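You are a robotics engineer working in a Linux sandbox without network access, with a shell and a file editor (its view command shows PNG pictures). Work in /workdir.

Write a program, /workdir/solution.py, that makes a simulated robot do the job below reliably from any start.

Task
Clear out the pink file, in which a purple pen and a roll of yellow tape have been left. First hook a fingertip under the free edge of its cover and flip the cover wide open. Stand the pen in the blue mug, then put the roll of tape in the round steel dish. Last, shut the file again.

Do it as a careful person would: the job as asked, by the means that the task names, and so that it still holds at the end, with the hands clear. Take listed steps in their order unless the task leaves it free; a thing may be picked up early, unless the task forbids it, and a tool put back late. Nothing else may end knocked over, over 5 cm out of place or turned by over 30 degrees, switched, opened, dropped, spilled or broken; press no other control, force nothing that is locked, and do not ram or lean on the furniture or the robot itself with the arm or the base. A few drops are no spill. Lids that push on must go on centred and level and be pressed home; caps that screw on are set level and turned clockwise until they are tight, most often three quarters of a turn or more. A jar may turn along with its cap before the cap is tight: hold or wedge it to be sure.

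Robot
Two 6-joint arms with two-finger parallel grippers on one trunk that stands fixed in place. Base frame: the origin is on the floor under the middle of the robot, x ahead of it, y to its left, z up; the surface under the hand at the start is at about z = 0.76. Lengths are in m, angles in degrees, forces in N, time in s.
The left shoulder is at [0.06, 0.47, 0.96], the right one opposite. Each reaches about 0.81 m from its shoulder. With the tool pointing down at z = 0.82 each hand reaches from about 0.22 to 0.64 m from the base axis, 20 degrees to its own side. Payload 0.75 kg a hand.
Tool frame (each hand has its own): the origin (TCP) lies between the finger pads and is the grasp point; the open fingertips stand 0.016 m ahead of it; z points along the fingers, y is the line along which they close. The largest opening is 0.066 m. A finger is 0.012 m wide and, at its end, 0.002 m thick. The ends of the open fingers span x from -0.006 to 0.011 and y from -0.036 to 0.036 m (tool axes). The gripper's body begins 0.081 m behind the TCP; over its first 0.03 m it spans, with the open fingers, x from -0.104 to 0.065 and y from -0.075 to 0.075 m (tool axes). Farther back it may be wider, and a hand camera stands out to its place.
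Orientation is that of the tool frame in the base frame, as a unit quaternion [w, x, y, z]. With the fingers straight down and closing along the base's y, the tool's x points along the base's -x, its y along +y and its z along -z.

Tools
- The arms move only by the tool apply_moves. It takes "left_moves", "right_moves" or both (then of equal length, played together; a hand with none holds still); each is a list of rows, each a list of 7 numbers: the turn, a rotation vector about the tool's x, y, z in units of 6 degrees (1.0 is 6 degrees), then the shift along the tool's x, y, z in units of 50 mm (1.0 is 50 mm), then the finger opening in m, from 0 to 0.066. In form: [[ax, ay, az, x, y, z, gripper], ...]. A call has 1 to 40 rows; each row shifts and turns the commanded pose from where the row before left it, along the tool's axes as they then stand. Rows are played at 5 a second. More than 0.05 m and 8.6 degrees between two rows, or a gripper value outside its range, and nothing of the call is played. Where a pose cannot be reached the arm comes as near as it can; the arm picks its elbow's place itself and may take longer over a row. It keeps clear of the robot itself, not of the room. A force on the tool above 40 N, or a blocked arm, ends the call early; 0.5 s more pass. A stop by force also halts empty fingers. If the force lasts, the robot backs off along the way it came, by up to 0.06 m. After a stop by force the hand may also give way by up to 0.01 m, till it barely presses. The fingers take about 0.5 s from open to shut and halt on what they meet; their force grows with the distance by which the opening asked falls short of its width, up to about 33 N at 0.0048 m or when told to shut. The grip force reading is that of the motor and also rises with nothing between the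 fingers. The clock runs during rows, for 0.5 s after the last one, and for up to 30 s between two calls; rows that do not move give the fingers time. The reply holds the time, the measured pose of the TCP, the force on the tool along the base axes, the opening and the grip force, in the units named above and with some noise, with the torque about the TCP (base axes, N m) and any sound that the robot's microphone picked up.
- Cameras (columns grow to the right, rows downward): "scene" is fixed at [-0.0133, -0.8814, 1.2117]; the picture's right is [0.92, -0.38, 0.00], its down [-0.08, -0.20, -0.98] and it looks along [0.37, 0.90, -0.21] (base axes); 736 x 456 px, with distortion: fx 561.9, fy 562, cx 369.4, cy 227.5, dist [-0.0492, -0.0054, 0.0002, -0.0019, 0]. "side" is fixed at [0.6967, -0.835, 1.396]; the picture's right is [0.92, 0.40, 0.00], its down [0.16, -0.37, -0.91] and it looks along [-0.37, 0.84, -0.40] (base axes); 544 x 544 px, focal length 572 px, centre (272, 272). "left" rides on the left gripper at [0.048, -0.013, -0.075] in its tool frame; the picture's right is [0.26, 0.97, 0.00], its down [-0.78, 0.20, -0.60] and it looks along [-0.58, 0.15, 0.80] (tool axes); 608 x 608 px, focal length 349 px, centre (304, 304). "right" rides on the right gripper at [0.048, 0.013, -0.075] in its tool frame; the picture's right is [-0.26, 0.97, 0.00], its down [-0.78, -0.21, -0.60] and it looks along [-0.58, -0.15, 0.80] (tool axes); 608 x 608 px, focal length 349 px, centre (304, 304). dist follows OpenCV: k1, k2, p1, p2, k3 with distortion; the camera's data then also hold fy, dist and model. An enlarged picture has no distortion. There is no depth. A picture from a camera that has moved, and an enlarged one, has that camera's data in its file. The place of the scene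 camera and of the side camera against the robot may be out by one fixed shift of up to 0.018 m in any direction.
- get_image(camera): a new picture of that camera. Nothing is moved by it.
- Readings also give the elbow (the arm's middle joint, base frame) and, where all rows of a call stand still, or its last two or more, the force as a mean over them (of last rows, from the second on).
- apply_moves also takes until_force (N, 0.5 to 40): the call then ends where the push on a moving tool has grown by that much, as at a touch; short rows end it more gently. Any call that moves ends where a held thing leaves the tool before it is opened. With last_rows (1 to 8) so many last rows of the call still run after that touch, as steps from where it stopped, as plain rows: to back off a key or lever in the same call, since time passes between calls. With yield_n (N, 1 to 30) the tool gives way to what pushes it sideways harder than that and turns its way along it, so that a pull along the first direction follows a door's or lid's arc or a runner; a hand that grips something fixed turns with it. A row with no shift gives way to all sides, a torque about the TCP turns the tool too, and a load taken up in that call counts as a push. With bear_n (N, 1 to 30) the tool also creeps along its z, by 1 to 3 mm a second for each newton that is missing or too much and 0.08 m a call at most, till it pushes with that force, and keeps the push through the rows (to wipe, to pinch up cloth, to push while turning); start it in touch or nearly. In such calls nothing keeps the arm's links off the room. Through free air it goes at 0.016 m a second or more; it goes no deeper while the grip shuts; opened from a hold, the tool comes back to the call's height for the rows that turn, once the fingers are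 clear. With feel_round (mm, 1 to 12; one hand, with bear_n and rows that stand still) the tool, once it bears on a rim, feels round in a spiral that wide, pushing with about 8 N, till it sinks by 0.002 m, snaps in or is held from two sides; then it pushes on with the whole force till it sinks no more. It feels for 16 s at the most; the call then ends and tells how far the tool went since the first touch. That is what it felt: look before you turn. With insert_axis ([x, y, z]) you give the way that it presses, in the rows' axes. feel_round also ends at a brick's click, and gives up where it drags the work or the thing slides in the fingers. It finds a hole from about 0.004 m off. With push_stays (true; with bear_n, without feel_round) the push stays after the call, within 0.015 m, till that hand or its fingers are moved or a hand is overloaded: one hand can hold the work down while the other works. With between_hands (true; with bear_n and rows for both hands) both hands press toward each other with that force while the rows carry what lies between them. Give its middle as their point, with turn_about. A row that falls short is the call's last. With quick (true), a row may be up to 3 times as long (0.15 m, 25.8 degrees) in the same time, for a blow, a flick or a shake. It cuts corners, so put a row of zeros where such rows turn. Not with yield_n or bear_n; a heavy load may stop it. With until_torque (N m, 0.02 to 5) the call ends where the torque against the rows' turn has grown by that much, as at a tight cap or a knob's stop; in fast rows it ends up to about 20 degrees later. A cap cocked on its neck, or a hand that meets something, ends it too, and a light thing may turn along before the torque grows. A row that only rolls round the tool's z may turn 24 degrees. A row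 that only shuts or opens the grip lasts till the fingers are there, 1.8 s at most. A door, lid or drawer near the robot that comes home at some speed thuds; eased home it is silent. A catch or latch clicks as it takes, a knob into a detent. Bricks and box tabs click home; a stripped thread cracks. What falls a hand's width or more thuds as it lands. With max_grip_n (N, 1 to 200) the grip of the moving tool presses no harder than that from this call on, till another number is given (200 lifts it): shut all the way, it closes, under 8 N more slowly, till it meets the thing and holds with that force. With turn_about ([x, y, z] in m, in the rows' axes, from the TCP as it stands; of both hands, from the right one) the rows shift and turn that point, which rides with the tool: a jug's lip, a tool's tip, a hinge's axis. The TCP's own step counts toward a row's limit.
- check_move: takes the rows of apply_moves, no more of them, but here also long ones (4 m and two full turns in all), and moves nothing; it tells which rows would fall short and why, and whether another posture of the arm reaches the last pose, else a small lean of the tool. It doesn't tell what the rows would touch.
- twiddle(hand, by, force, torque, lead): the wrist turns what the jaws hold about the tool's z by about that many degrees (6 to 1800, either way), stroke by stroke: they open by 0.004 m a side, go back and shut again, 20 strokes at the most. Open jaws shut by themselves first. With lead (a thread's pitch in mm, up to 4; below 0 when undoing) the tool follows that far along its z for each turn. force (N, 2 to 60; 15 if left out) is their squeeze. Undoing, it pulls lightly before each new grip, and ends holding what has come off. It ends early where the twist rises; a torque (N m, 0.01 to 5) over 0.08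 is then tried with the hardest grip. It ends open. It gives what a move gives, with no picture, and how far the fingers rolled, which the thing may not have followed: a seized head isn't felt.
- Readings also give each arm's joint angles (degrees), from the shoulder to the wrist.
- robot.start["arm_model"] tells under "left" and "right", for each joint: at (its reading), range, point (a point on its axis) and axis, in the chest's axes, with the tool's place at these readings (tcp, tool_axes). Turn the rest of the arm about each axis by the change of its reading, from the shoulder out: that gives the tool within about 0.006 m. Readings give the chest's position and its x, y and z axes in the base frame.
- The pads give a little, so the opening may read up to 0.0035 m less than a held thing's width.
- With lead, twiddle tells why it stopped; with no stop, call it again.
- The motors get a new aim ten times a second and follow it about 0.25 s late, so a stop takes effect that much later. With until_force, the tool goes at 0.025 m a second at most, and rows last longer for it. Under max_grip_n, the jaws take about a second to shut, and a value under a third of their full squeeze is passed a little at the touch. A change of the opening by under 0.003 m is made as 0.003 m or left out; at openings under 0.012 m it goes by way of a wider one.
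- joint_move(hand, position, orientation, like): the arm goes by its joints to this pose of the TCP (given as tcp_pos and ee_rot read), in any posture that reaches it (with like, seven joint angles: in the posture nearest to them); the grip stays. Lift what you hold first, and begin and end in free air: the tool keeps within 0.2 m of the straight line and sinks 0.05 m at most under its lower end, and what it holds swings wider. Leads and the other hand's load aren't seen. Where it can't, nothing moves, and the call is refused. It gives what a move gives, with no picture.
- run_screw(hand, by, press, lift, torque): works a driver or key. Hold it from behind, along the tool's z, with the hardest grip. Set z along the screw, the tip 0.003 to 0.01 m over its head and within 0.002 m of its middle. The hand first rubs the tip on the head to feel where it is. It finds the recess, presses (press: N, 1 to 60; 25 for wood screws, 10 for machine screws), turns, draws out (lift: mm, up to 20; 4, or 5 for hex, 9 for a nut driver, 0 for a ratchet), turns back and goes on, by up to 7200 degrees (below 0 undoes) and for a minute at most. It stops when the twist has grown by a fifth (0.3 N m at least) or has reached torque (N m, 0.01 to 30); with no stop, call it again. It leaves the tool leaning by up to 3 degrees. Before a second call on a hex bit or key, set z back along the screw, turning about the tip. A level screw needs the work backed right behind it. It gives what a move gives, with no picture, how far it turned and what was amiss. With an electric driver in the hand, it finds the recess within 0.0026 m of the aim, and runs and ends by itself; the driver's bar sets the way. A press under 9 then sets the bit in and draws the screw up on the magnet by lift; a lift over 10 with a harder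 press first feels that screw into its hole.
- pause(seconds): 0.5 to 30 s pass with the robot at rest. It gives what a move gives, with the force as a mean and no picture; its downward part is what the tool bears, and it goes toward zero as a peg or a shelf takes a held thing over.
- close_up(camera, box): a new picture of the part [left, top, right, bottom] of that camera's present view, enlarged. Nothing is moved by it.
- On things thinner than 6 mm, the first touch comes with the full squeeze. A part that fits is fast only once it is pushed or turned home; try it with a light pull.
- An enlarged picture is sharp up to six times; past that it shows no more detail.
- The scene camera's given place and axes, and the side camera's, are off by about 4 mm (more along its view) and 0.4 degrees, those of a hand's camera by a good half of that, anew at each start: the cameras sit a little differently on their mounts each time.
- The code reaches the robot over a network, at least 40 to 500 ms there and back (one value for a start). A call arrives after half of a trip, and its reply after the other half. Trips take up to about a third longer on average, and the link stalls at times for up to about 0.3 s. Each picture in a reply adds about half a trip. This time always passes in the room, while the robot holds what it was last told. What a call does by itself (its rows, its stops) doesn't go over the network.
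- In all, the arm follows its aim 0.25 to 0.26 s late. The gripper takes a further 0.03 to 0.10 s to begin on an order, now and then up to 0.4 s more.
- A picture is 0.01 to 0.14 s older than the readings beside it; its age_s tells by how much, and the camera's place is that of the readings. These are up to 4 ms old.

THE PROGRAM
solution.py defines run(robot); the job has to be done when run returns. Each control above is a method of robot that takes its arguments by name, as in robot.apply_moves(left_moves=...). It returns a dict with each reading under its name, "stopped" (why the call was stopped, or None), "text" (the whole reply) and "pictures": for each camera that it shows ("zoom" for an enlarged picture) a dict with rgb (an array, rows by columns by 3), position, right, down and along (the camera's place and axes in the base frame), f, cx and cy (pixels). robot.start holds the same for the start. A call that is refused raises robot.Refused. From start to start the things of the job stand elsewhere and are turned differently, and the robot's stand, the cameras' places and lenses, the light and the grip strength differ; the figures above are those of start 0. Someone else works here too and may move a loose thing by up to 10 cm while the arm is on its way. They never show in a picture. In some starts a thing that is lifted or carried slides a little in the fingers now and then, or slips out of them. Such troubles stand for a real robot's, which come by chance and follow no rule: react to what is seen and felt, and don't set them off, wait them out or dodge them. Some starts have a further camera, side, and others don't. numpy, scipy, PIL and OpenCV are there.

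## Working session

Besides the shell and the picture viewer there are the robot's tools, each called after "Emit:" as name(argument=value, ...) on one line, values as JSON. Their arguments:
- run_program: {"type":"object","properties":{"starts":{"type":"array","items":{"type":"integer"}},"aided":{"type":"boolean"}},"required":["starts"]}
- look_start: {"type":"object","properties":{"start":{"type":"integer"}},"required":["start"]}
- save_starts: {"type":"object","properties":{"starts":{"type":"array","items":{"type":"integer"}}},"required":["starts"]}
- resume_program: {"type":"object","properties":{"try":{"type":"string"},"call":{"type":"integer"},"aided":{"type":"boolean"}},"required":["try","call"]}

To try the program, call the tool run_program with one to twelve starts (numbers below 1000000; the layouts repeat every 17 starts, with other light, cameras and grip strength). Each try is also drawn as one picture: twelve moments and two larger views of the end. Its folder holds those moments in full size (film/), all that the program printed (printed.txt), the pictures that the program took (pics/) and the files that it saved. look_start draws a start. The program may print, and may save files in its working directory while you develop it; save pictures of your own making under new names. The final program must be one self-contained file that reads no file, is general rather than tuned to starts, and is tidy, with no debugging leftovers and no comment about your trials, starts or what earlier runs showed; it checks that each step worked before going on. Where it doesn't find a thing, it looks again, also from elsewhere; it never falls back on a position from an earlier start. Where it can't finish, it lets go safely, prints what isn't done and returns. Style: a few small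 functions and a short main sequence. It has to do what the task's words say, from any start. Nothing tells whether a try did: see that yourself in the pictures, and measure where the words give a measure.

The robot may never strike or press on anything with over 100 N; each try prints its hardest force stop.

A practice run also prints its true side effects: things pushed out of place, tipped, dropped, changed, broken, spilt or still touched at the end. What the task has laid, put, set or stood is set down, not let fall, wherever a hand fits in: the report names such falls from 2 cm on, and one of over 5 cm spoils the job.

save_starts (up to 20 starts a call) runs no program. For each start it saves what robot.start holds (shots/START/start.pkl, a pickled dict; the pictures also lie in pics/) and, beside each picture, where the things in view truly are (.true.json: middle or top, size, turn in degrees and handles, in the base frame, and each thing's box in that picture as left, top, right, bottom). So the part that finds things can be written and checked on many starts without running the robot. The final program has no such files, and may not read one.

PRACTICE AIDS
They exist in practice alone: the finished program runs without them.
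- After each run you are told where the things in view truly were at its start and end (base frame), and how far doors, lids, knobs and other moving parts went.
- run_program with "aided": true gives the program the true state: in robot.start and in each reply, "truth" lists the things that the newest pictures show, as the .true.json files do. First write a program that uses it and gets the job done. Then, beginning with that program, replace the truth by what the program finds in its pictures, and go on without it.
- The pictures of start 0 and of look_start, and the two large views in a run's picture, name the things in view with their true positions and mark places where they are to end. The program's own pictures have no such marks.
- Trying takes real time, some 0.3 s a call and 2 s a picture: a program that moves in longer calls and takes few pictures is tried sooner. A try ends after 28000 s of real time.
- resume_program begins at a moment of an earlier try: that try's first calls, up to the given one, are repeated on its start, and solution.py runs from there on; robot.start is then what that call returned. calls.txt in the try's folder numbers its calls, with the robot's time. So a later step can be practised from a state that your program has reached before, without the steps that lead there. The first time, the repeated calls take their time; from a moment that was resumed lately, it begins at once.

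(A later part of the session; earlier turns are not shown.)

```bash
cd /workdir && grep -E "RES|sound" $(ls -d runs/*_start1010 | tail -1)/log.txt | cut -c5-260
```

```text
P free
187.0 J23 [58.2 61.2] err [ 0.4  0.9 -2.  -2.1 -0.3  2.7] F [-15.3 -13.5   7.7] 21.81 T [24. -7. 18.] off [ 2.6 -5.3  8.6] 170.0 [0.373, 0.201, 0.797]
185.0 J23 [58.2 61.1] err [ 0.3  0.8 -2.  -2.1  0.   2.7] F [-14.6 -10.9   8.1] 19.94 T [ -8.   8. -18.] off [ 1.9 -4.6  7. ] 170.0 [0.373, 0.201, 0.797]
183.0 J23 [57.9 60.8] err [ 0.3 -1.8 -1.7  0.1 -0.   0.5] F [ 0.4  1.2 -8.7] 8.79 T [14. -1. 13.] off [ 1.  -3.   9.8] 170.0 [0.373, 0.201, 0.797]
181.0 J23 [57.8 60.7] err [ 0.1 -1.8 -1.7 -0.6  0.1  1.1] F [ 7.1  5.1 -9.9] 13.21 T [10. -8. 28.] off [ 1.1 -2.3 10.4] 170.0 [0.373, 0.201, 0.797]
179.0 J23 [57.6 60.7] err [ 0.1 -1.8 -1.7 -1.   0.3  1.7] F [  6.7   5.  -10.2] 13.19 T [ 7. -2. -3.] off [ 1.7 -2.7 11.3] 170.0 [0.373, 0.201, 0.797]
177.0 J23 [57.4 60.8] err [ 0.  -1.7 -1.8 -1.9  0.5  2.4] F [ 11.2   9.  -11. ] 18.1 T [-1. -2. 11.] off [ 1.7 -2.5 11.8] 170.0 [0.373, 0.201, 0.797]
175.0 J23 [57.4 60.7] err [ 0.2 -1.8 -1.7 -1.1  0.2  1.5] F [ 10.    6.9 -10.1] 15.8 T [ 4. -4. 10.] off [ 2.4 -3.5 10.9] 170.0 [0.373, 0.201, 0.797]
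173.0 J23 [57.3 60.7] err [ 0.1 -1.9 -1.6 -1.9  0.4  2.3] F [  8.8   7.7 -10.4] 15.65 T [7. 5. 2.] off [ 2.6 -3.1 11. ] 170.0 [0.373, 0.201, 0.797]
171.0 J23 [57.3 60.7] err [ 0.2 -2.1 -1.5 -1.3  0.4  2.1] F [ 4.5  3.6 -9.5] 11.11 T [-15.  11. -31.] off [ 2.3 -3.1  8.9] 170.0 [0.373, 0.201, 0.797]
169.0 J23 [57.  60.7] err [ 0.2 -1.9 -1.6 -1.2  0.3  1.9] F [ 7.5  6.  -9.7] 13.65 T [-11.   2. -17.] off [ 2.3 -3.3 10.5] 170.0 [0.373, 0.201, 0.797]
167.0 J23 [56.8 60.7] err [ 0.2 -1.8 -1.9 -1.5  0.3  1.7] F [ 5.5  4.8 -8.7] 11.36 T [  6.   5. -11.] off [ 1.5 -3.3 10.2] 170.0 [0.373, 0.201, 0.797]
165.0 J23 [56.7 60.3] err [ 0.1 -1.8 -1.7 -0.3  0.3  0.7] F [ 0.6  1.2 -7.7] 7.82 T [  6.   8. -12.] off [ 1.  -2.6 10.1] 170.0 [0.373, 0.201, 0.797]
163.0 J23 [56.7 60.1] err [ 0.2 -2.  -1.7 -1.3  0.3  1.5] F [ 1.2  1.4 -7.7] 7.92 T [ -2.   9. -18.] off [ 2.  -3.3  9.6] 170.0 [0.373, 0.201, 0.797]
161.0 J23 [56.5 60. ] err [ 0.3 -1.9 -1.7 -0.4  0.3  0.6] F [ 0.6  2.  -8.3] 8.56 T [-16.  12. -34.] off [ 1.9 -4.   8.8] 170.0 [0.373, 0.201, 0.797]
159.0 J23 [56.3 60. ] err [ 0.3 -1.9 -1.8 -0.5  0.2  0.9] F [ 0.8  1.6 -9.2] 9.37 T [6. 0. 1.] off [ 1.4 -3.9  8.4] 170.0 [0.373, 0.201, 0.797]
157.0 J23 [56. 60.] err [ 0.2 -1.8 -1.9 -1.5  0.2  1.6] F [ 7.2  4.9 -9.5] 12.89 T [ 4.  6. -5.] off [ 2.  -4.  10.1] 170.0 [0.373, 0.201, 0.797]
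155.0 J23 [55.9 59.9] err [ 0.2 -2.  -1.8 -0.9  0.3  1.2] F [ 3.3  1.2 -9.5] 10.13 T [13.  9. -6.] off [ 1.7 -3.9  8.3] 170.0 [0.373, 0.201, 0.797]
153.0 J23 [55.7 59.8] err [ 0.2 -2.  -1.7 -0.8  0.3  1. ] F [ 2.1  1.  -8.5] 8.81 T [23.  5. 23.] off [ 2.  -3.9  8.4] 170.0 [0.373, 0.201, 0.797]
151.0 J23 [55.3 59.7] err [ 0.2 -1.9 -1.5  0.2  0.3  0.3] F [ 1.   2.2 -8.8] 9.13 T [-11.   4. -34.] off [ 1.8 -3.4 10.2] 170.0 [0.373, 0.201, 0.797]
149.0 J23 [55. 60.] err [ 0.2 -1.9 -0.8 -0.2  0.4  0.7] F [ 17.2  14.1 -10.7] 24.68 T [-22.   0. -24.] off [ 1.7 -4.1  8.9] 170.0 [0.373, 0.201, 0.797]
147.0 J23 [54.8 60.2] err [ 0.3 -2.  -0.8 -1.   0.3  1.4] F [ 19.8  12.7 -10.1] 25.6 T [ 2. -1. 19.] off [ 2.  -4.4  7.7] 170.0 [0.373, 0.201, 0.797]
145.0 J23 [54.5 60.3] err [ 0.3 -2.1 -0.7 -0.2  0.3  0.4] F [ 17.1  11.2 -11. ] 23.21 T [20.  7. 19.] off [ 1.8 -4.4  7. ] 170.0 [0.373, 0.201, 0.797]
143.0 J23 [54.2 60.5] err [ 0.3 -2.1 -0.7 -0.5  0.2  0.7] F [ 18.1  14.4 -10.8] 25.53 T [ -7.   9. -31.] off [ 1.9 -4.4  6.8] 170.0 [0.373, 0.201, 0.797]
141.0 J23 [53.6 61.1] err [ 0.3 -1.9 -1.1 -0.6  0.1  1. ] F [ 17.6  11.6 -11.1] 23.82 T [9. 1. 4.] off [ 1.2 -5.   7.1] 170.0 [0.373, 0.201, 0.797]
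139.0 J23 [53.2 61.3] err [ 0.4 -1.9 -1.  -0.8  0.4  0.9] F [ 14.6   9.  -10.5] 20.11 T [18.  4. 15.] off [ 2.8 -6.   7.6] 170.0 [0.373, 0.201, 0.797]
137.0 J23 [52.8 61.7] err [ 0.4 -1.9 -1.  -1.2  0.5  1.3] F [ 18.7  12.5 -10.6] 24.87 T [ -9.   2. -14.] off [ 3.3 -6.5  7.7] 170.0 [0.373, 0.201, 0.797]
135.0 J23 [52.4 62.2] err [ 0.4 -1.9 -1.  -0.9  0.4  1.3] F [19.5 13.9 -9.5] 25.76 T [-23.  -4. -25.] off [ 2.7 -6.3  7.3] 170.0 [0.373, 0.201, 0.797]
133.0 J23 [52.1 62.7] err [ 0.4 -2.  -1.1 -1.2  0.5  1.3] F [ 17.9  12.3 -10.5] 24.12 T [-10.   7. -34.] off [ 2.8 -6.5  5.9] 170.0 [0.373, 0.201, 0.797]
131.0 J23 [51.6 63.1] err [ 0.4 -1.9 -1.  -1.   0.4  1. ] F [ 18.5  13.7 -11. ] 25.51 T [ -3.   4. -33.] off [ 2.7 -6.1  7.8] 170.0 [0.373, 0.201, 0.797]
129.0 J23 [51.1 63.3] err [ 0.4 -1.8 -0.7  0.5  0.5 -0.4] F [18.9 13.  -9.8] 24.94 T [ -6.   5. -29.] off [ 3.1 -6.1  9.2] 170.0 [0.373, 0.201, 0.797]
127.0 J23 [50.8 64. ] err [ 0.4 -1.9 -0.9  0.1  0.4  0.4] F [20.3 14.1 -9.5] 26.48 T [-24.  -3. -24.] off [ 2.5 -6.3  7. ] 170.0 [0.373, 0.201, 0.797]
125.0 J23 [50.2 64.8] err [ 0.3 -1.7 -1.2 -0.3  0.7  0.5] F [20.  12.8 -9.5] 25.58 T [ 2.  0. -6.] off [ 2.1 -6.4  7.3] 170.0 [0.373, 0.201, 0.797]
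P cover
187.0 J23 [58.3 61.5] err [ 0.5  0.7 -2.  -2.6 -0.1  3.3] F [-14.1 -15.9   7.1] 22.41 T [24. -6. 22.] off [ 4.7 -6.   6.5] 170.0 [0.373, 0.201, 0.797]
185.0 J23 [58.3 61.1] err [ 0.4  0.6 -1.6 -1.   0.   1.7] F [-13.8 -14.6   7. ] 21.27 T [25.  1. 17.] off [ 3.3 -4.2  6.4] 170.0 [0.373, 0.201, 0.797]
183.0 J23 [58.4 60.8] err [ 0.2 -2.4 -1.4 -1.4  0.1  1.8] F [-0.2 -0.2 -7.3] 7.31 T [21. -1. 12.] off [ 3. -3.  6.] 170.0 [0.373, 0.201, 0.797]
181.0 J23 [58.4 60.6] err [ 0.1 -2.5 -1.2 -0.9  0.3  1.9] F [ 0.4  1.4 -8. ] 8.13 T [-19.   8. -27.] off [ 2.2 -1.9  5.1] 170.0 [0.373, 0.201, 0.797]
179.0 J23 [58.1 60.6] err [ 0.1 -2.3 -1.2 -1.2  0.4  1.8] F [ 8.8  9.3 -9.7] 16.06 T [-17.   5. -30.] off [ 2.9 -2.1  7.1] 170.0 [0.373, 0.201, 0.797]
177.0 J23 [58.1 60.5] err [ 0.2 -2.5 -1.1  0.2  0.3  0.6] F [ 1.9  2.  -8.3] 8.75 T [ 1. -9.  4.] off [ 2.6 -2.4  5.3] 170.0 [0.373, 0.201, 0.797]
175.0 J23 [58.1 60.5] err [ 0.1 -2.6 -1.1 -1.   0.5  1.8] F [  9.5  10.5 -12. ] 18.56 T [ -8. -12. -11.] off [ 2.8 -2.1  4.3] 168.4 [0.373, 0.201, 0.797]
173.0 J23 [58.1 60.5] err [ 0.2 -2.8 -1.  -0.2  0.5  1.1] F [ 15.1  16.8 -15.9] 27.62 T [ -7.  -5. -31.] off [ 3.2 -3.   2. ] 168.3 [0.373, 0.201, 0.797]
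171.0 J23 [58.1 60.5] err [ 0.1 -3.  -1.  -0.9  0.7  1.7] F [ 15.4  16.6 -14.7] 27.0 T [-11.  -5. -32.] off [ 3.4 -2.7  0.8] 168.3 [0.373, 0.201, 0.797]
169.0 J23 [58.  60.6] err [ 0.2 -3.  -1.2 -1.   0.5  1.8] F [ 12.9  13.9 -16.7] 25.27 T [ -7.  -3. -29.] off [ 2.8 -3.1 -0.5] 166.7 [0.373, 0.201, 0.797]
167.0 J23 [58.  60.6] err [ 0.2 -3.1 -1.4 -1.2  0.4  1.9] F [ 12.3  13.9 -15.9] 24.44 T [24. -4.  0.] off [ 2.5 -4.1 -3.2] 167.3 [0.373, 0.201, 0.797]
165.0 J23 [57.8 60.6] err [ 0.2 -3.  -1.6 -0.5  0.4  1. ] F [  6.9   5.9 -15.1] 17.62 T [37.  2. 14.] off [ 1.5 -4.3 -4.6] 166.7 [0.373, 0.201, 0.797]
163.0 J23 [57.7 60.6] err [ 0.2 -3.1 -1.8 -0.9  0.5  1.3] F [ 10.2  10.1 -16.7] 22.02 T [33.  6. 14.] off [ 0.9 -4.5 -6.2] 166.8 [0.373, 0.201, 0.797]
161.0 J23 [57.4 60.4] err [ 0.1 -2.9 -1.7 -0.4  0.5  1.2] F [  6.7   8.8 -13.6] 17.53 T [-14.  -9. -25.] off [ 0.8 -4.  -4.4] 163.3 [0.373, 0.201, 0.797]
159.0 J23 [57.4 60.4] err [ 0.1 -3.1 -1.8 -1.3  0.5  2. ] F [ 10.5  11.6 -15.7] 22.17 T [ -8.  -4. -12.] off [ 0.8 -4.3 -6.8] 163.6 [0.373, 0.201, 0.797]
157.0 J23 [57.4 60.1] err [ 0.2 -3.3 -1.6  0.4  0.3  0.3] F [  3.4   3.2 -14.3] 15.04 T [24. -2.  7.] off [ 0.5 -4.4 -9. ] 163.3 [0.373, 0.201, 0.797]
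155.0 J23 [57.2 60.1] err [ 0.2 -3.4 -1.6 -0.3  0.4  0.7] F [  4.7   5.1 -15.3] 16.8 T [ 12.  11. -10.] off [ 1.  -4.5 -8.9] 162.0 [0.373, 0.201, 0.797]
153.0 J23 [57.  60.1] err [ 0.2 -3.4 -1.6 -0.6  0.5  0.9] F [  8.6   8.4 -16.9] 20.74 T [18. 11. -7.] off [ 1.5 -4.7 -9.4] 159.7 [0.373, 0.201, 0.797]
151.0 J23 [56.7 60. ] err [ 0.2 -3.4 -1.4  0.6  0.5  0. ] F [  7.9   9.3 -15.9] 20.04 T [ -8.  -1. -27.] off [ 1.1 -4.3 -9.1] 157.2 [0.373, 0.201, 0.797]
149.0 J23 [56.2 60.3] err [ 0.2 -3.2 -0.7 -0.1  0.3  0.5] F [ 16.4  18.6 -16.1] 29.57 T [ -7.   3. -41.] off [ 1.  -4.4 -7.2] 154.1 [0.373, 0.201, 0.797]
147.0 J23 [55.4 60.8] err [ 0.2 -2.7 -1.1 -0.1  0.5  0.6] F [ 15.5  15.3 -15. ] 26.45 T [ 9.  8. -5.] off [ 1.2 -5.3 -4.2] 150.0 [0.374, 0.201, 0.797]
145.0 J23 [55.2 60.9] err [ 0.3 -2.9 -1.  -0.5  0.4  0.8] F [ 16.8  16.4 -16. ] 28.41 T [ -5.   5. -39.] off [ 1.4 -5.1 -4.7] 148.9 [0.374, 0.201, 0.797]
143.0 J23 [54.8 61.1] err [ 0.3 -2.8 -1.   0.2  0.4  0.2] F [ 17.   16.2 -16.3] 28.59 T [12.  1. 14.] off [ 1.5 -5.5 -5. ] 146.7 [0.374, 0.201, 0.797]
141.0 J23 [54.3 61.4] err [ 0.3 -2.7 -1.   0.2  0.4  0.5] F [ 16.5  15.3 -14.5] 26.77 T [11.  4.  3.] off [ 1.8 -5.7 -3.8] 144.5 [0.374, 0.201, 0.797]
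139.0 J23 [53.8 61.8] err [ 0.5 -2.6 -1.1 -0.4  0.4  1.2] F [ 16.9  16.1 -14.8] 27.64 T [ -4.   4. -30.] off [ 3.2 -6.9 -2.8] 141.8 [0.374, 0.201, 0.797]
137.0 J23 [53.2 62.3] err [ 0.5 -2.4 -1.2 -0.5  0.7  0.9] F [ 17.9  16.3 -14.2] 28.07 T [18. 11.  4.] off [ 4.  -7.7 -1.5] 139.3 [0.374, 0.201, 0.797]
135.0 J23 [52.8 62.5] err [ 0.5 -2.4 -1.  -0.3  0.8  0.8] F [ 17.7  16.4 -11.6] 26.77 T [-20.  -4. -28.] off [ 5.  -7.5  0.1] 137.5 [0.374, 0.201, 0.797]
133.0 J23 [52.3 63.2] err [ 0.5 -2.3 -1.2 -0.9  0.8  1.5] F [ 16.9  14.6 -11.3] 25.03 T [-24.  -4. -32.] off [ 4.8 -7.8  0.2] 135.5 [0.374, 0.201, 0.797]
131.0 J23 [51.9 63.6] err [ 0.5 -2.3 -1.1 -1.1  0.8  1.6] F [ 17.9  16.1 -11.9] 26.86 T [-21.  -5. -28.] off [ 5.1 -7.6  1.1] 133.5 [0.374, 0.201, 0.797]
129.0 J23 [51.5 64.1] err [ 0.5 -2.3 -1.2 -1.   0.7  1.6] F [ 18.4  16.7 -10.7] 27.05 T [-17.  -3. -30.] off [ 4.7 -7.5  1.1] 130.3 [0.374, 0.201, 0.797]
127.0 J23 [51.  64.6] err [ 0.5 -2.2 -1.2 -0.9  0.7  1.2] F [ 17.5  15.8 -10.6] 25.85 T [-17.  -5. -30.] off [ 5.  -7.6  2.1] 128.3 [0.374, 0.201, 0.797]
125.0 J23 [50.8 64.8] err [ 0.5 -2.4 -0.8 -0.4  0.7  0.5] F [ 16.5  15.8 -11.1] 25.4 T [ -4.   3. -40.] off [ 5.4 -7.2  1.4] 126.5 [0.374, 0.201, 0.797]
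M cover
188.0 J23 [57.9 62.5] err [ 0.4  0.8 -2.1 -2.8 -0.1  3.4] F [-14.3 -15.    6.8] 21.81 T [27. -9. 14.] off [ 3.6 -5.9  5.7] 170.0 [0.372, 0.202, 0.797]
186.0 J23 [57.9 61.9] err [ 0.3 -2.2 -1.5 -0.3  0.1  1.1] F [ 0.7  0.4 -9.7] 9.73 T [26. -6. 15.] off [ 3.  -3.6  7. ] 170.0 [0.372, 0.202, 0.797]
184.0 J23 [57.8 62. ] err [ 0.3 -2.3 -0.5 -0.2  0.1  0.9] F [ 15.5  17.2 -11.9] 26.03 T [ 0. -5.  9.] off [ 2.5 -3.5  5.7] 170.0 [0.372, 0.202, 0.797]
182.0 J23 [57.5 62.3] err [ 0.3 -2.1 -0.7 -0.1  0.1  0.7] F [ 15.1  17.  -12.2] 25.8 T [12. -8. 17.] off [ 1.8 -3.5  5.8] 170.0 [0.372, 0.202, 0.797]
180.0 J23 [57.4 62.4] err [ 0.3 -2.2 -0.7 -0.1  0.   0.8] F [ 13.8  16.3 -12.3] 24.65 T [17. -2.  9.] off [ 1.5 -3.3  4.9] 170.0 [0.372, 0.202, 0.797]
178.0 J23 [57. 63.] err [ 0.2 -2.  -1.2 -1.7  0.   2.4] F [ 13.9  16.8 -12.4] 25.08 T [24. -9. 14.] off [ 1.5 -4.5  4.9] 170.0 [0.372, 0.202, 0.797]
176.0 J23 [56.9 63.2] err [ 0.2 -2.1 -1.2 -1.7  0.1  2.4] F [ 14.7  16.4 -12.6] 25.37 T [30. -9. 18.] off [ 1.3 -4.7  3.1] 170.0 [0.372, 0.202, 0.797]
174.0 J23 [56.8 63.4] err [ 0.2 -2.3 -1.2 -1.2  0.2  2. ] F [ 15.1  17.4 -15.4] 27.71 T [ 32. -13.  19.] off [ 0.7 -4.9  0.9] 170.0 [0.372, 0.202, 0.797]
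172.0 J23 [56.7 63.9] err [ 0.3 -2.4 -1.5 -2.  -0.   2.8] F [ 15.9  18.4 -13.6] 27.86 T [-27.   2. -17.] off [ 1.1 -6.5 -1.9] 170.0 [0.372, 0.202, 0.797]
170.0 J23 [56.5 64.1] err [ 0.3 -2.4 -1.5 -2.1 -0.1  2.9] F [ 17.6  19.1 -14.7] 29.84 T [-14.  -9.  -8.] off [ 1.2 -6.5 -2.2] 170.0 [0.372, 0.202, 0.797]
168.0 J23 [56.4 64.1] err [ 0.3 -2.5 -1.5 -1.7 -0.   2.4] F [ 11.3  14.1 -15.1] 23.55 T [20.  2.  3.] off [ 0.4 -6.4 -3.7] 170.0 [0.372, 0.202, 0.797]
166.0 J23 [56.4 63.5] err [ 0.3 -2.7 -1.9 -1.1  0.4  1.8] F [ -0.6  -1.2 -12.8] 12.87 T [ 32. -11.  18.] off [ 1.5 -5.5 -3.1] 166.7 [0.372, 0.202, 0.797]
164.0 J23 [56.4 63.3] err [ 0.2 -2.8 -1.8 -0.7  0.6  1.4] F [  2.3   2.5 -12.8] 13.24 T [ 4. -5.  2.] off [ 1.6 -5.3 -4.6] 166.4 [0.372, 0.203, 0.797]
162.0 J23 [56.4 63.1] err [ 0.2 -3.  -1.5 -0.3  0.6  1.2] F [  3.1   2.2 -14. ] 14.51 T [18. -5.  3.] off [ 1.5 -4.7 -5.6] 166.0 [0.372, 0.203, 0.797]
160.0 J23 [56.3 63.1] err [ 0.2 -3.2 -1.5 -0.7  0.5  1.1] F [  3.9   6.3 -14.2] 16.02 T [-15.  10. -36.] off [ 1.6 -4.6 -6.4] 165.2 [0.372, 0.203, 0.797]
158.0 J23 [56.2 63.1] err [ 0.3 -3.3 -1.4 -0.5  0.6  0.9] F [  9.1  10.6 -16.8] 21.85 T [37. -4. 15.] off [ 2.4 -5.4 -7.6] 165.5 [0.372, 0.203, 0.797]
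156.0 J23 [55.5 64. ] err [ 0.3 -2.8 -1.3 -1.6  0.4  2.1] F [ 15.2  18.3 -15.9] 28.61 T [-19.   4. -22.] off [ 1.3 -6.7 -6.7] 160.6 [0.372, 0.202, 0.797]
154.0 J23 [55.2 64.3] err [ 0.3 -2.8 -1.4 -2.2  0.4  2.5] F [ 15.4  16.  -16.6] 27.73 T [22.  2.  1.] off [ 1.5 -7.2 -7. ] 159.2 [0.372, 0.202, 0.797]
152.0 J23 [55.  64.3] err [ 0.3 -2.8 -1.3 -1.3  0.5  1.8] F [ 14.3  15.3 -15.5] 26.05 T [-15.  -2. -22.] off [ 1.4 -6.9 -7.2] 158.7 [0.372, 0.202, 0.797]
150.0 J23 [54.9 64.4] err [ 0.3 -3.  -1.2 -1.6  0.7  2. ] F [ 16.3  18.1 -17. ] 29.7 T [ -3.  10. -27.] off [ 2.  -7.2 -8.9] 157.9 [0.372, 0.202, 0.797]
148.0 J23 [54.7 64.3] err [ 0.4 -3.1 -0.9 -0.5  0.4  0.8] F [ 14.5  16.5 -13.9] 25.99 T [-17.   2. -31.] off [ 2.7 -6.8 -7.7] 155.6 [0.372, 0.202, 0.797]
146.0 J23 [54.2 64.7] err [ 0.4 -2.9 -1.  -1.3  0.5  1.9] F [ 15.7  14.9 -14.7] 26.16 T [ 4.  5. -7.] off [ 3.4 -7.4 -5.9] 152.6 [0.372, 0.203, 0.797]
144.0 J23 [53.8 65. ] err [ 0.5 -2.8 -1.1 -1.   0.6  1.6] F [ 16.5  16.5 -15.8] 28.18 T [16.  3.  0.] off [ 3.6 -7.7 -5.3] 149.7 [0.373, 0.203, 0.797]
142.0 J23 [53.5 65.1] err [ 0.5 -2.8 -0.9 -0.1  0.7  0.3] F [ 15.5  17.2 -15.2] 27.7 T [-10.   9. -39.] off [ 3.9 -7.5 -4.9] 147.9 [0.373, 0.203, 0.797]
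140.0 J23 [53.1 65.4] err [ 0.5 -2.7 -0.8 -0.3  0.7  0.5] F [ 14.8  15.8 -13.9] 25.73 T [-13.  11. -36.] off [ 4.5 -7.6 -3.5] 145.1 [0.373, 0.203, 0.797]
138.0 J23 [52.7 65.8] err [ 0.5 -2.6 -0.9 -0.4  0.7  0.7] F [ 15.4  16.6 -14.3] 26.78 T [ -9.  11. -32.] off [ 4.5 -7.7 -2.9] 142.9 [0.373, 0.203, 0.797]
136.0 J23 [52.3 66.3] err [ 0.6 -2.6 -1.  -0.8  0.6  1. ] F [ 15.1  15.5 -13.9] 25.72 T [ -8.  16. -30.] off [ 4.6 -8.1 -2.7] 141.0 [0.373, 0.203, 0.797]
134.0 J23 [52.  66.6] err [ 0.6 -2.6 -1.1 -0.2  0.6  0.5] F [ 12.7  13.6 -12.7] 22.53 T [-14.   6. -37.] off [ 4.6 -8.6 -3.6] 139.2 [0.373, 0.203, 0.797]
132.0 J23 [51.5 66.9] err [ 0.5 -2.3 -1.3 -1.   0.8  1.2] F [ 16.4  15.6 -12.7] 25.95 T [-12.  13. -38.] off [ 4.2 -8.2 -1.6] 135.1 [0.373, 0.203, 0.797]
130.0 J23 [51.3 67. ] err [ 0.5 -2.4 -1.2 -1.   0.6  1. ] F [ 15.3  16.2 -13.3] 25.95 T [-12.  12. -40.] off [ 3.7 -7.6 -1.7] 133.1 [0.373, 0.203, 0.797]
128.0 J23 [50.8 67.2] err [ 0.4 -2.2 -1.3 -0.1  0.7  0.6] F [ 14.8  15.2 -10.7] 23.76 T [-24.   0. -28.] off [ 3.3 -7.6 -0.4] 130.1 [0.373, 0.203, 0.797]
126.0 J23 [50.6 67.4] err [ 0.3 -2.3 -1.3 -1.1  0.8  1.5] F [ 12.5  13.2 -12.6] 22.12 T [-10.   5. -34.] off [ 2.9 -6.8 -0.7] 128.2 [0.373, 0.203, 0.797]
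```

```bash
cd /workdir && cat src/f_file.py && cat src/d_arm.py
```

```text
# ---------------------------------------------------------------- the file

# The right hand's way along the cover's free edge. For each angle of the cover: how far from the hinge
# the hand is, its heading and tilt, which finger bears the cover and how far behind its tip, and the opening.
SWING = np.array([(SHUT, 0.226, 88, 34, -1, 0.015, OPEN),
                  (0, 0.224, 88, 60, -1, 0.016, OPEN),
                  (20, 0.222, 88, 70, -1, 0.017, OPEN),
                  (60, 0.22, 86, 72, -1, 0.018, OPEN),
                  (75, 0.18, 82, 73, -1, 0.038, 0.05),
                  (95, 0.11, 76, 73, 0, 0.042, 0.036),
                  (115, 0.1, 72, 72, 1, 0.042, 0.036),
                  (WIDE, 0.07, 68, 75, 1, 0.036, 0.05),
                  (185, 0.07, 68, 75, 1, 0.036, OPEN)])
BEYOND = SWING[-1, 0]
ANGLES = np.r_[np.arange(SHUT + 1, 0, 0.9), np.linspace(0, BEYOND, 75)]


def fork(cell, angle, shift=(0, 0, 0)):
    """The tool's pose for carrying the cover at this angle, shifted along the file's axes."""
    radius, heading, tilt, side, depth, opening = [np.interp(angle, SWING[:, 0], keys) for keys in SWING.T[1:]]
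    edge = carry(cover_frame(angle), [-radius, -HALF_Y, 0]) + shift
    touch = [0.004, side * (opening / 2 + 0.091 * depth + 0.001), 0.016 - depth]
    return cell.file @ pointing(edge, aim(heading, tilt), cover_frame(np.clip(angle, 0, WIDE))[:3, 2], touch)


def swing(cell, angles):
    cell.right.move(*[fork(cell, angle) for angle in angles], openings=np.interp(angles, SWING[:, 0], SWING[:, 6]))


def check_file(cell, arm):
    if not cell.fit_file(arm, arm.look()):
        raise Failed('the file is not where it was')


def locate_file(cell, arm):
    """Finds the file anew and gives the angle of its cover."""
    def find():
        view = arm.look()
        patch = box(np.linspace(-0.045, 0.045, 7), np.linspace(-0.1, 0.1, 7), [0])
        middle, beyond = carry(cell.file, patch + [0, 0, 0.03]), carry(cell.file, patch + [0.19, 0, 0.09])
        debug('angle', view.share(is_pink, middle), view.share(may_be_pink, beyond), (sample(view.hidden, view.project(beyond)[None], 1) == 0).mean())
        cell.angle = WIDE if view.share(is_pink, middle) < 0.5 < view.share(may_be_pink, beyond) else SHUT
        cell.spread[:3, :3] += np.diag([0.01, 0.01, 0.04]) ** 2
        found = cell.fit_file(arm, view) or cell.guess_file(view) and cell.fit_file(arm, view)
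        return cell.angle if found else None

    return search(arm, find, carry(cell.file, [0.03, 0, 0.03]), 'file')


def calibrate(cell):
    """Finds the shut file and calibrates both hands on it."""
    cell.guess_file(View(cell.robot.get_image(camera='scene')['pictures']['scene']))
    for arm in (cell.left, cell.right):
        for _ in range(2):
            search(use(cell, arm), lambda: cell.guess_file(arm.look()) or None, carry(cell.file, 0.05 * UP), 'file')
        face(arm, carry(cell.file, [0.01, 0.02 * arm.sign, 0.05]), 0.145)
        arm.find_fingers()
        check_file(cell, arm)


def open_file(cell):
    arm = use(cell, cell.right)
    if locate_file(cell, arm) == SHUT:
        arm.go(fork(cell, SHUT, [0, -0.04, 0.08]))
        check_file(cell, arm)
        arm.settle(fork(cell, SHUT, [0, -0.022, 0.02]))
        check_file(cell, arm)
        arm.settle(fork(cell, SHUT, [0, -0.012, 0.003]))
        arm.move(fork(cell, SHUT, [0, 0, 0.001]), speed=0.03)
        swing(cell, ANGLES)
        arm.move(fork(cell, BEYOND, [-0.02, -0.055, 0.01]), speed=0.08)
        arm.move(fork(cell, BEYOND, [-0.08, -0.08, 0.12]))
        if locate_file(cell, arm) == SHUT:
            raise Failed('the cover did not open')


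def shut_file(cell):
    arm = use(cell, cell.right)
    if locate_file(cell, arm) == WIDE:
        arm.go(fork(cell, BEYOND, [-0.08, -0.08, 0.12]))
        check_file(cell, arm)
        arm.move(fork(cell, BEYOND, [-0.02, -0.055, 0.01]))
        check_file(cell, arm)
        arm.move(fork(cell, BEYOND), speed=0.06)
        swing(cell, ANGLES[::-1])
        arm.move(fork(cell, SHUT, [0, -0.014, 0.005]), speed=0.02)
        arm.move(fork(cell, SHUT, [0, -0.04, 0.08]))
        if locate_file(cell, arm) == WIDE:
            raise Failed('the cover did not shut')


# ---------------------------------------------------------------- arms

class Arm:
    """One arm. It takes and gives true tool poses: the joints' offsets and friction are made up for."""

    JOINTS = [0, 1, 3, 4, 5, 6]

    def __init__(self, robot, side):
        self.robot, self.side, self.reply = robot, side, robot.start
        self.sign = 1 if side == 'left' else -1
        model = {key: np.array(value) for key, value in robot.start['arm_model'][side].items()}
        chest = pose(robot.start['chest position'], np.transpose(robot.start['chest axes']))
        self.axes = unit(model['axis'][self.JOINTS]) @ chest[:3, :3].T
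        self.points = carry(chest, model['point'][self.JOINTS])
        self.rest = np.radians(model['at'][self.JOINTS])
        self.limits = np.radians(model['range'][self.JOINTS] + [2, -2]).T
        self.limits[0, 4] = np.radians(8)
        self.tool = chest @ pose(model['tcp'], Rotation.from_matrix(model['tool_axes'].T).as_matrix())
        self.mount = np.linalg.inv(self.read_pose()) @ View(robot.start['pictures'][side]).frame
        self.offsets = np.zeros(6)
        self.command, self.aimed, self.way = self.read_pose(), self.read_joints(), np.ones(6)
        self.opening, self.load, self.taken_at = OPEN, None, None
        self.gain = np.ones(3)
        self.balance_colours(robot.start['pictures'][side])

    def read(self, name):
        return self.reply[f'{self.side}_{name}']

    def read_pose(self):
        return pose(self.read('tcp_pos'), Rotation.from_quat(np.roll(self.read('ee_rot'), -1)).as_matrix())

    def read_joints(self):
        return np.radians(self.read('joint angles'))[self.JOINTS]

    def chain(self, joints):
        """The tool's pose at these joint angles, and its Jacobian."""
        frame, axes, points = np.eye(4), [], []
        for axis, point, angle in zip(self.axes, self.points, joints - self.rest):
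            axes.append(frame[:3, :3] @ axis)
            points.append(carry(frame, point))
            frame = frame @ pose(point, axis * angle) @ pose(-point)
        frame = frame @ self.tool
        return frame, np.hstack([axes, np.cross(axes, frame[:3, 3] - points)]).T

    def where(self, offsets=None):
        return self.chain(self.read_joints() + (self.offsets if offsets is None else offsets))[0]

    def heading(self, point):
        return bearing(point - self.points[0])

    def solve(self, goal, joints=None):
        """The joint readings at which the tool truly has this pose; None if it is out of reach."""
        if joints is None:
            waist = self.heading(carry(goal, [0, 0, -0.2])) * self.axes[0, 2]
            seeds = np.radians(box([waist], [10], [90], [0, 90, -90], [60], [0, 120, -120]))
            return next((found for found in (self.solve(goal, seed) for seed in seeds) if found is not None), None)
        scale = np.array([0.2, 0.2, 0.2, 1, 1, 1])
        for _ in range(60):
            frame, slope = self.chain(joints + self.offsets)
            miss, slope = gap(frame, goal) * scale, slope * scale[:, None]
            if np.linalg.norm(miss) < 1e-4:
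                return joints
            step = slope.T @ np.linalg.solve(slope @ slope.T + 2e-5 * np.eye(6), miss)
            joints = np.clip(joints + step * min(1, 0.4 / np.abs(step).max()), *self.limits)
        return None

    def reaches(self, goal):
        """Whether the arm gets to this pose with its elbow still well bent."""
        joints = self.solve(goal)
        return joints is not None and joints[2] > 0.7

    def lead(self, joints):
        """The pose to command so that shoulder and elbow, which trail by friction, stop at these readings."""
        moved = np.abs(joints - self.aimed) > 0.002
        self.way[moved], self.aimed[moved] = np.sign(joints - self.aimed)[moved], joints[moved]
        lever = apart(carry(self.chain(joints)[0], [0, 0, -0.2]), self.points[0])
        shoulder = 0.39 - 1.24 * lever if self.way[1] > 0 else -0.22 - 5.3 * lever
        elbow = 0.1 if self.way[2] > 0 else -0.85
        return joints + np.radians([0, shoulder, elbow, 0, 0, 0])

    def sweep(self, goal):
        """Goes to a pose by turning the joints evenly, with the shoulder keeping the tool from sinking."""
        end = self.solve(goal)
        if end is None:
            raise OutOfReach(f'the {self.side} arm cannot reach that far')
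        path = np.linspace(self.aimed, end, int(np.abs(end - self.aimed).max() / 0.12) + 2)
        heights = np.linspace(self.chain(self.aimed + self.offsets)[0][2, 3], goal[2, 3], len(path))
        for joints, height in zip(path, heights):
            tool, slope = self.chain(joints + self.offsets)
            joints[1] += max(height - tool[2, 3], 0) / slope[5, 1]
        self.play([(self.chain(self.lead(joints))[0], self.opening) for joints in path[1:]])

    def move(self, *goals, speed=0.15, openings=None):
        """Goes through the poses on straight lines."""
        joints, steps = self.aimed.copy(), []
        start = self.chain(joints + self.offsets)[0]
        for goal, opening in zip(goals, [self.opening] * len(goals) if openings is None else openings):
            change = gap(start, goal)
            count = int(np.linalg.norm(change * [0.2, 0.2, 0.2, 1, 1, 1]) * 5 / speed) + 1
            for share in np.arange(1, count + 1) / count:
                before, joints = joints, self.solve(nudged(start, change * share), joints)
                if joints is None or np.abs(joints - before).max() > 0.8:
                    raise OutOfReach(f'the {self.side} arm cannot follow its path')
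                steps.append((joints, opening))
            start = goal
        self.play([(self.chain(self.lead(joints))[0], opening) for joints, opening in steps])

    def above(self, goal):
        """The pose raised to the height of travel, or as near to that as the arm gets."""
        poses = [raised(goal, max(TRAVEL - goal[2, 3], 0) * share) for share in (1, 0.75, 0.5, 0.25)]
        return next((high for high in poses if self.solve(high) is not None), goal)

    def go(self, goal):
        """Goes to a pose over the desk: straight where the joints allow that, else by a high swing."""
        try:
            self.move(goal, speed=0.2)
        except OutOfReach:
            self.move(self.above(self.where()))
            self.sweep(self.above(goal))
            self.move(goal)

    def settle(self, goal, within=0.0015):
        """Goes to a pose and corrects what the readings show to be missing."""
        self.move(goal, speed=0.08)
        miss = np.zeros(6)
        for _ in range(3):
            rest = gap(self.where(), goal)
            debug('settle', rest[3:] * 1000, np.degrees(self.read_joints() - self.solve(goal, self.aimed)))
            if np.abs(rest[3:]).max() < within:
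                break
            miss[3:] = np.clip(miss[3:] + rest[3:], -0.012, 0.012)
            self.move(nudged(goal, miss))

    def play(self, steps, **options):
        rows = []
        for command, self.opening in steps:
            change = gap(self.command, command)
            count = int(max(np.linalg.norm(change[:3]) / 0.14, np.linalg.norm(change[3:]) / 0.048)) + 1
            for _ in range(count):
                turn, shift = change.reshape(2, 3) @ self.command[:3, :3] / count
                rows.append(np.r_[np.degrees(turn) / 6, shift / 0.05, self.opening].tolist())
                self.command = nudged(self.command, change / count)
        for first in range(0, len(rows), 40):
            self.reply = self.robot.apply_moves(**{f'{self.side}_moves': rows[first:first + 40]}, **options)
            self.check_stop()

    def check_stop(self):
        if self.reply['stopped']:
            self.command, self.aimed = self.read_pose(), self.read_joints()
            raise Failed(f'the {self.side} arm was stopped: {self.reply["stopped"]}')

    def reset_command(self):
        """Commands the pose that the arm reads, since after a stop the commanded one is only roughly known."""
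        command, joints = self.read_pose(), self.read_joints()
        self.reply = self.robot.joint_move(hand=self.side, position=list(self.read('tcp_pos')),
                                           orientation=list(self.read('ee_rot')), like=list(self.read('joint angles')))
        self.command, self.aimed = command, joints
        self.check_stop()

    def grip(self, opening, **options):
        self.play([(self.command, opening)] * 3, **options)
        return self.read('width')

    def view(self, picture, masked=True):
        view, tool = View(picture, self.gain), self.where()
        view.frame = tool @ self.mount
        for part in (finger(self.read('width'), -1), finger(self.read('width'), 1), self.load):
            if masked and part is not None:
                view.hide(carry(tool, part))
        debug(keep(self, view))
        return view

    def look(self, masked=True):
        return self.view(self.robot.get_image(camera=self.side)['pictures'][self.side], masked)

    def balance_colours(self, picture):
        """Measures the colour cast of camera and light on the grey fingers."""
        view = self.view(picture)
        shades = view.rgb[view.hidden > 0]
        grey = shades[shades.sum(1) <= np.percentile(shades.sum(1), 80)].mean(0)
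        self.gain = FINGER_GREY * grey[1] / grey

    def find_fingers(self):
        """Measures the camera's place on the hand, from the dark fingertips against the cover."""
        view = self.look(masked=False)
        bright = view.rgb.sum(-1)
        dark = bright < 0.6 * np.median(bright[200:260, 250:350])
        tips = [finger(self.read('width'), side, 0.016) for side in (-1, 1)]
        spread = np.diag([0.0001] * 3 + [0.004] * 3) ** 2
        change, _, share = fit_outline(view, dark, self.mount, tips, [], spread, (25, 20, 10, 5, 3))
        debug('fingers', change[3:] * 1000, share)
        if share < 0.5:
            raise Failed(f'the {self.side} camera does not make out its fingertips')
        self.mount = nudged(self.mount, change)
```

```bash
cd /workdir && cat src/h_main.py && cat src/e_cell.py && cat build.py && ls
```

```text
# ---------------------------------------------------------------- the job

def let_go(arm):
    """Lays back what the hand still holds, or draws the empty hand out of where it is."""
    tool = arm.where()
    if arm.load is not None and arm.read('width') > 0.004:
        arm.move(arm.above(tool))
        arm.go(raised(arm.taken_at, HOVER))
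        set_down(arm, arm.taken_at, arm.read('width') + 0.02)
    elif tool[2, 3] < TRAVEL:
        arm.grip(max(arm.opening, 0.03))
        arm.move(backed(tool, 0.06), speed=0.08)
        arm.move(arm.above(arm.where()))
    arm.load = None
    arm.grip(OPEN)
    arm.reset_command()


def attempt(cell, step, *arguments):
    """Tries a step several times, from a safe state each time, and tells whether it worked."""
    for _ in range(5):
        try:
            step(cell, *arguments)
            return True
        except (Failed, cell.robot.Refused) as trouble:
            print(f'Trouble: {trouble}.')
            debug('TROUBLE', trouble)
        for arm in (cell.left, cell.right):
            with contextlib.suppress(Failed, cell.robot.Refused):
                let_go(arm)
    return False


def run(robot):
    cell = Cell(robot)
    steps = [('find the file', calibrate), ('open the file', open_file),
             ('stand the pen in the mug', put_away, Pen(), CrampedPen()),
             ('put the tape in the dish', put_away, Tape(), Tape()), ('shut the file', shut_file)]
    while steps and attempt(cell, *steps[0][1:]):
        debug('DONE', steps[0][0], cell.place * 1000)
        steps.pop(0)
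    for arm in (cell.left, cell.right):
        with contextlib.suppress(Failed, robot.Refused):
            park(arm)
    print('Not done: ' + ', '.join(step[0] for step in steps) + '.' if steps else 'All done.')


# ---------------------------------------------------------------- the desk

class Cell:
    """The robot and what it knows of the desk. Each look at the file also calibrates the arm that looks."""

    def __init__(self, robot):
        self.robot, self.right, self.left = robot, Arm(robot, 'right'), Arm(robot, 'left')
        self.place, self.angle = np.array([0.4, 0.0, 0.0]), SHUT
        self.spread = np.diag(np.r_[0, 0, 0, np.radians([2, 1, 1, 4, 2.5, 2] * 2)] ** 2)
        self.obstacles = {}

    @property
    def file(self):
        return on_desk(*self.place)

    def guess_file(self, view):
        """Forgets the file's place and takes it roughly from this view."""
        place = find_file(view, self.angle)
        if place is not None:
            self.place = place
            self.spread[:3], self.spread[:, :3] = 0, 0
            self.spread[:3, :3] = np.diag([0.04, 0.04, 0.15]) ** 2
        return place is not None

    def fit_file(self, arm, view):
        """Corrects the file's place and the arm's joint offsets from the file's outline in a hand picture."""
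        joints = slice(3, 9) if arm is self.right else slice(9, 15)
        state = np.r_[self.place, self.right.offsets, self.left.offsets]
        spread = self.spread + np.diag(np.r_[0.001, 0.001, 0.004, [0.002] * 12] ** 2)

        def camera(values):
            return np.linalg.inv(on_desk(*values[:3])) @ arm.where(values[joints]) @ arm.mount

        slope = np.array([gap(camera(state), camera(state + step)) for step in 1e-5 * np.eye(15)]).T / 1e-5
        doubt = slope @ spread @ slope.T + np.diag([0.001] * 3 + [0.0005] * 3) ** 2
        fits = [fit_outline(view, colour(view.rgb), camera(state), *file_parts(self.angle), doubt)
                for colour in (is_pink, may_be_pink)]
        change, information, share = max(fits, key=lambda fit: fit[2])
        debug('both', fits[0][2], fits[1][2], (fits[0][0] - fits[1][0])[3:] * 1000)
        debug('fit', arm.side, np.degrees(change[:3]), change[3:] * 1000, share, change @ np.linalg.solve(doubt, change))
        if share < 0.7 or change @ np.linalg.solve(doubt, change) > 40:
            return False
        gain = spread @ slope.T
        state = state + gain @ np.linalg.solve(doubt, change)
        self.spread = spread - gain @ information @ np.linalg.solve(np.eye(6) + doubt @ information, gain.T)
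        self.place, self.right.offsets, self.left.offsets = np.split(state, [3, 9])
        view.frame = arm.where() @ arm.mount
        return True

    def look(self, arm):
        view = arm.look()
        self.fit_file(arm, view)
        return view

    def ground(self, points):
        """The height of the flat top under the points: the robot's stand, the paper, the file's board or the desk."""
        x, y, _ = carry(np.linalg.inv(self.file), points).T
        inset = np.minimum(HALF_X - abs(x), HALF_Y - abs(y))
        return np.select([points[..., 0] < STAND_EDGE, inset > 0.011, inset > 0],
                         [STAND_TOP, DESK + PAPER, DESK + BOARD], DESK)

    def has_room(self, goal, opening):
        """Whether the hand in this pose is clear of the open file and of all that stands around."""
        points = carry(goal, hand_points(opening))
        x, y, _ = carry(np.linalg.inv(self.file), points).T
        cover = (x > HALF_X - 0.006) & (abs(y) < HALF_Y + 0.01)
        rings = (x > 0.06) & (abs(abs(y) - 0.04) < 0.012)
        tops = [self.ground(points), DESK + cover * (HINGE[2] + 0.18 * (x - HALF_X)), DESK + rings * 0.06]
        for centre, inner, outer in self.obstacles.values():
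            tops.append(centre[2] * (inner <= apart(points, centre)) * (apart(points, centre) < outer))
        return (points[:, 2] > np.max(tops, axis=0) + 0.003).all()

    def usable(self, arm, goals, opening, away):
        """Those of the poses that have room and that the arm can get to from away(pose, distance)."""
        for goal in goals:
            way = [away(goal, distance) for distance in np.linspace(0, HOVER, 13)]
            if all(self.has_room(step, opening) for step in way) and all(map(arm.reaches, way[::4])):
                yield goal


def face(arm, target, distance):
    """Brings the hand's camera over a point, so that it shows between open fingers or ahead of shut ones."""
    ahead = distance * np.array([-0.45, 0, 0.9] if arm.load is None else [-0.05, 0, 1])
    for tilt, turn in box([5, 20, 35, 50], [0, 45, -45, 90, -90]):
        heading = arm.heading(target) + turn
        goal = pointing(target, aim(heading, tilt), aim(heading + 90), ahead)
        if goal[0, 3] > STAND_EDGE and arm.reaches(goal):
            arm.go(goal)
            return True
    return False


def search(arm, find, guess, what):
    """Looks at the guessed point, and then ever farther around it, till find gives something."""
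    spots = box([0.3, 0.46], np.arange(-0.6, 0.61, 0.15), [guess[2]])
    for spot in [guess] + sorted(spots, key=lambda spot: apart(spot, guess))[:9]:
        found = find() if face(arm, spot, 0.19) else None
        if found is not None:
            return found
    raise NotSeen(f'the {what} is not to be seen')


def park(arm):
    goal = pointing([0.3, arm.sign * 0.5, 1.15], -UP, aim(90))
    if np.abs(gap(arm.where(), goal)[3:]).max() > 0.05:
        arm.go(goal)


def use(cell, arm):
    """Gets the other arm out of this arm's way."""
    park(cell.left if arm is cell.right else cell.right)
    return arm
import sys,glob,re
src=''.join(open(f).read() for f in sorted(glob.glob('/workdir/src/*.py')))
if len(sys.argv)>1:
    src+='\n\n'+open('/workdir/dev/base.py').read()+''.join('\n'+open(f).read() for f in sys.argv[1:] if f!='-')
else:
    src=re.sub(r'^ *debug\(.*\n','',src,flags=re.M)
open('/workdir/solution.py','w').write(src)
__pycache__
build.py
dbg.py
dev
dev1.py
dev2.py
dry.py
dry2.py
ed.py
fr1.py
fr2.py
fr3.py
fr4.py
lib0.py
mk.py
model.py
mont.py
pics
runs
shots
solution.py
solution_v1_final.py
src
src_bak3
src_bak4
st.py
start0
summ.py
t1.py
t10.py
t11.py
t12.py
t13.py
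t14.py
t15.py
t16.py
t17.py
t18.py
t19.py
t2.py
t20.py
t21.py
t22.py
t23.py
t24.py
t25.py
t26.py
t27.py
t28.py
t29.py
t3.py
t30.py
t31.py
t32.py
t33.py
t34.py
t35.py
t36.py
t37.py
t38.py
t39.py
t4.py
t5.py
t6.py
t7.py
t8.py
t9.py
tk.py
trk.py
v
```

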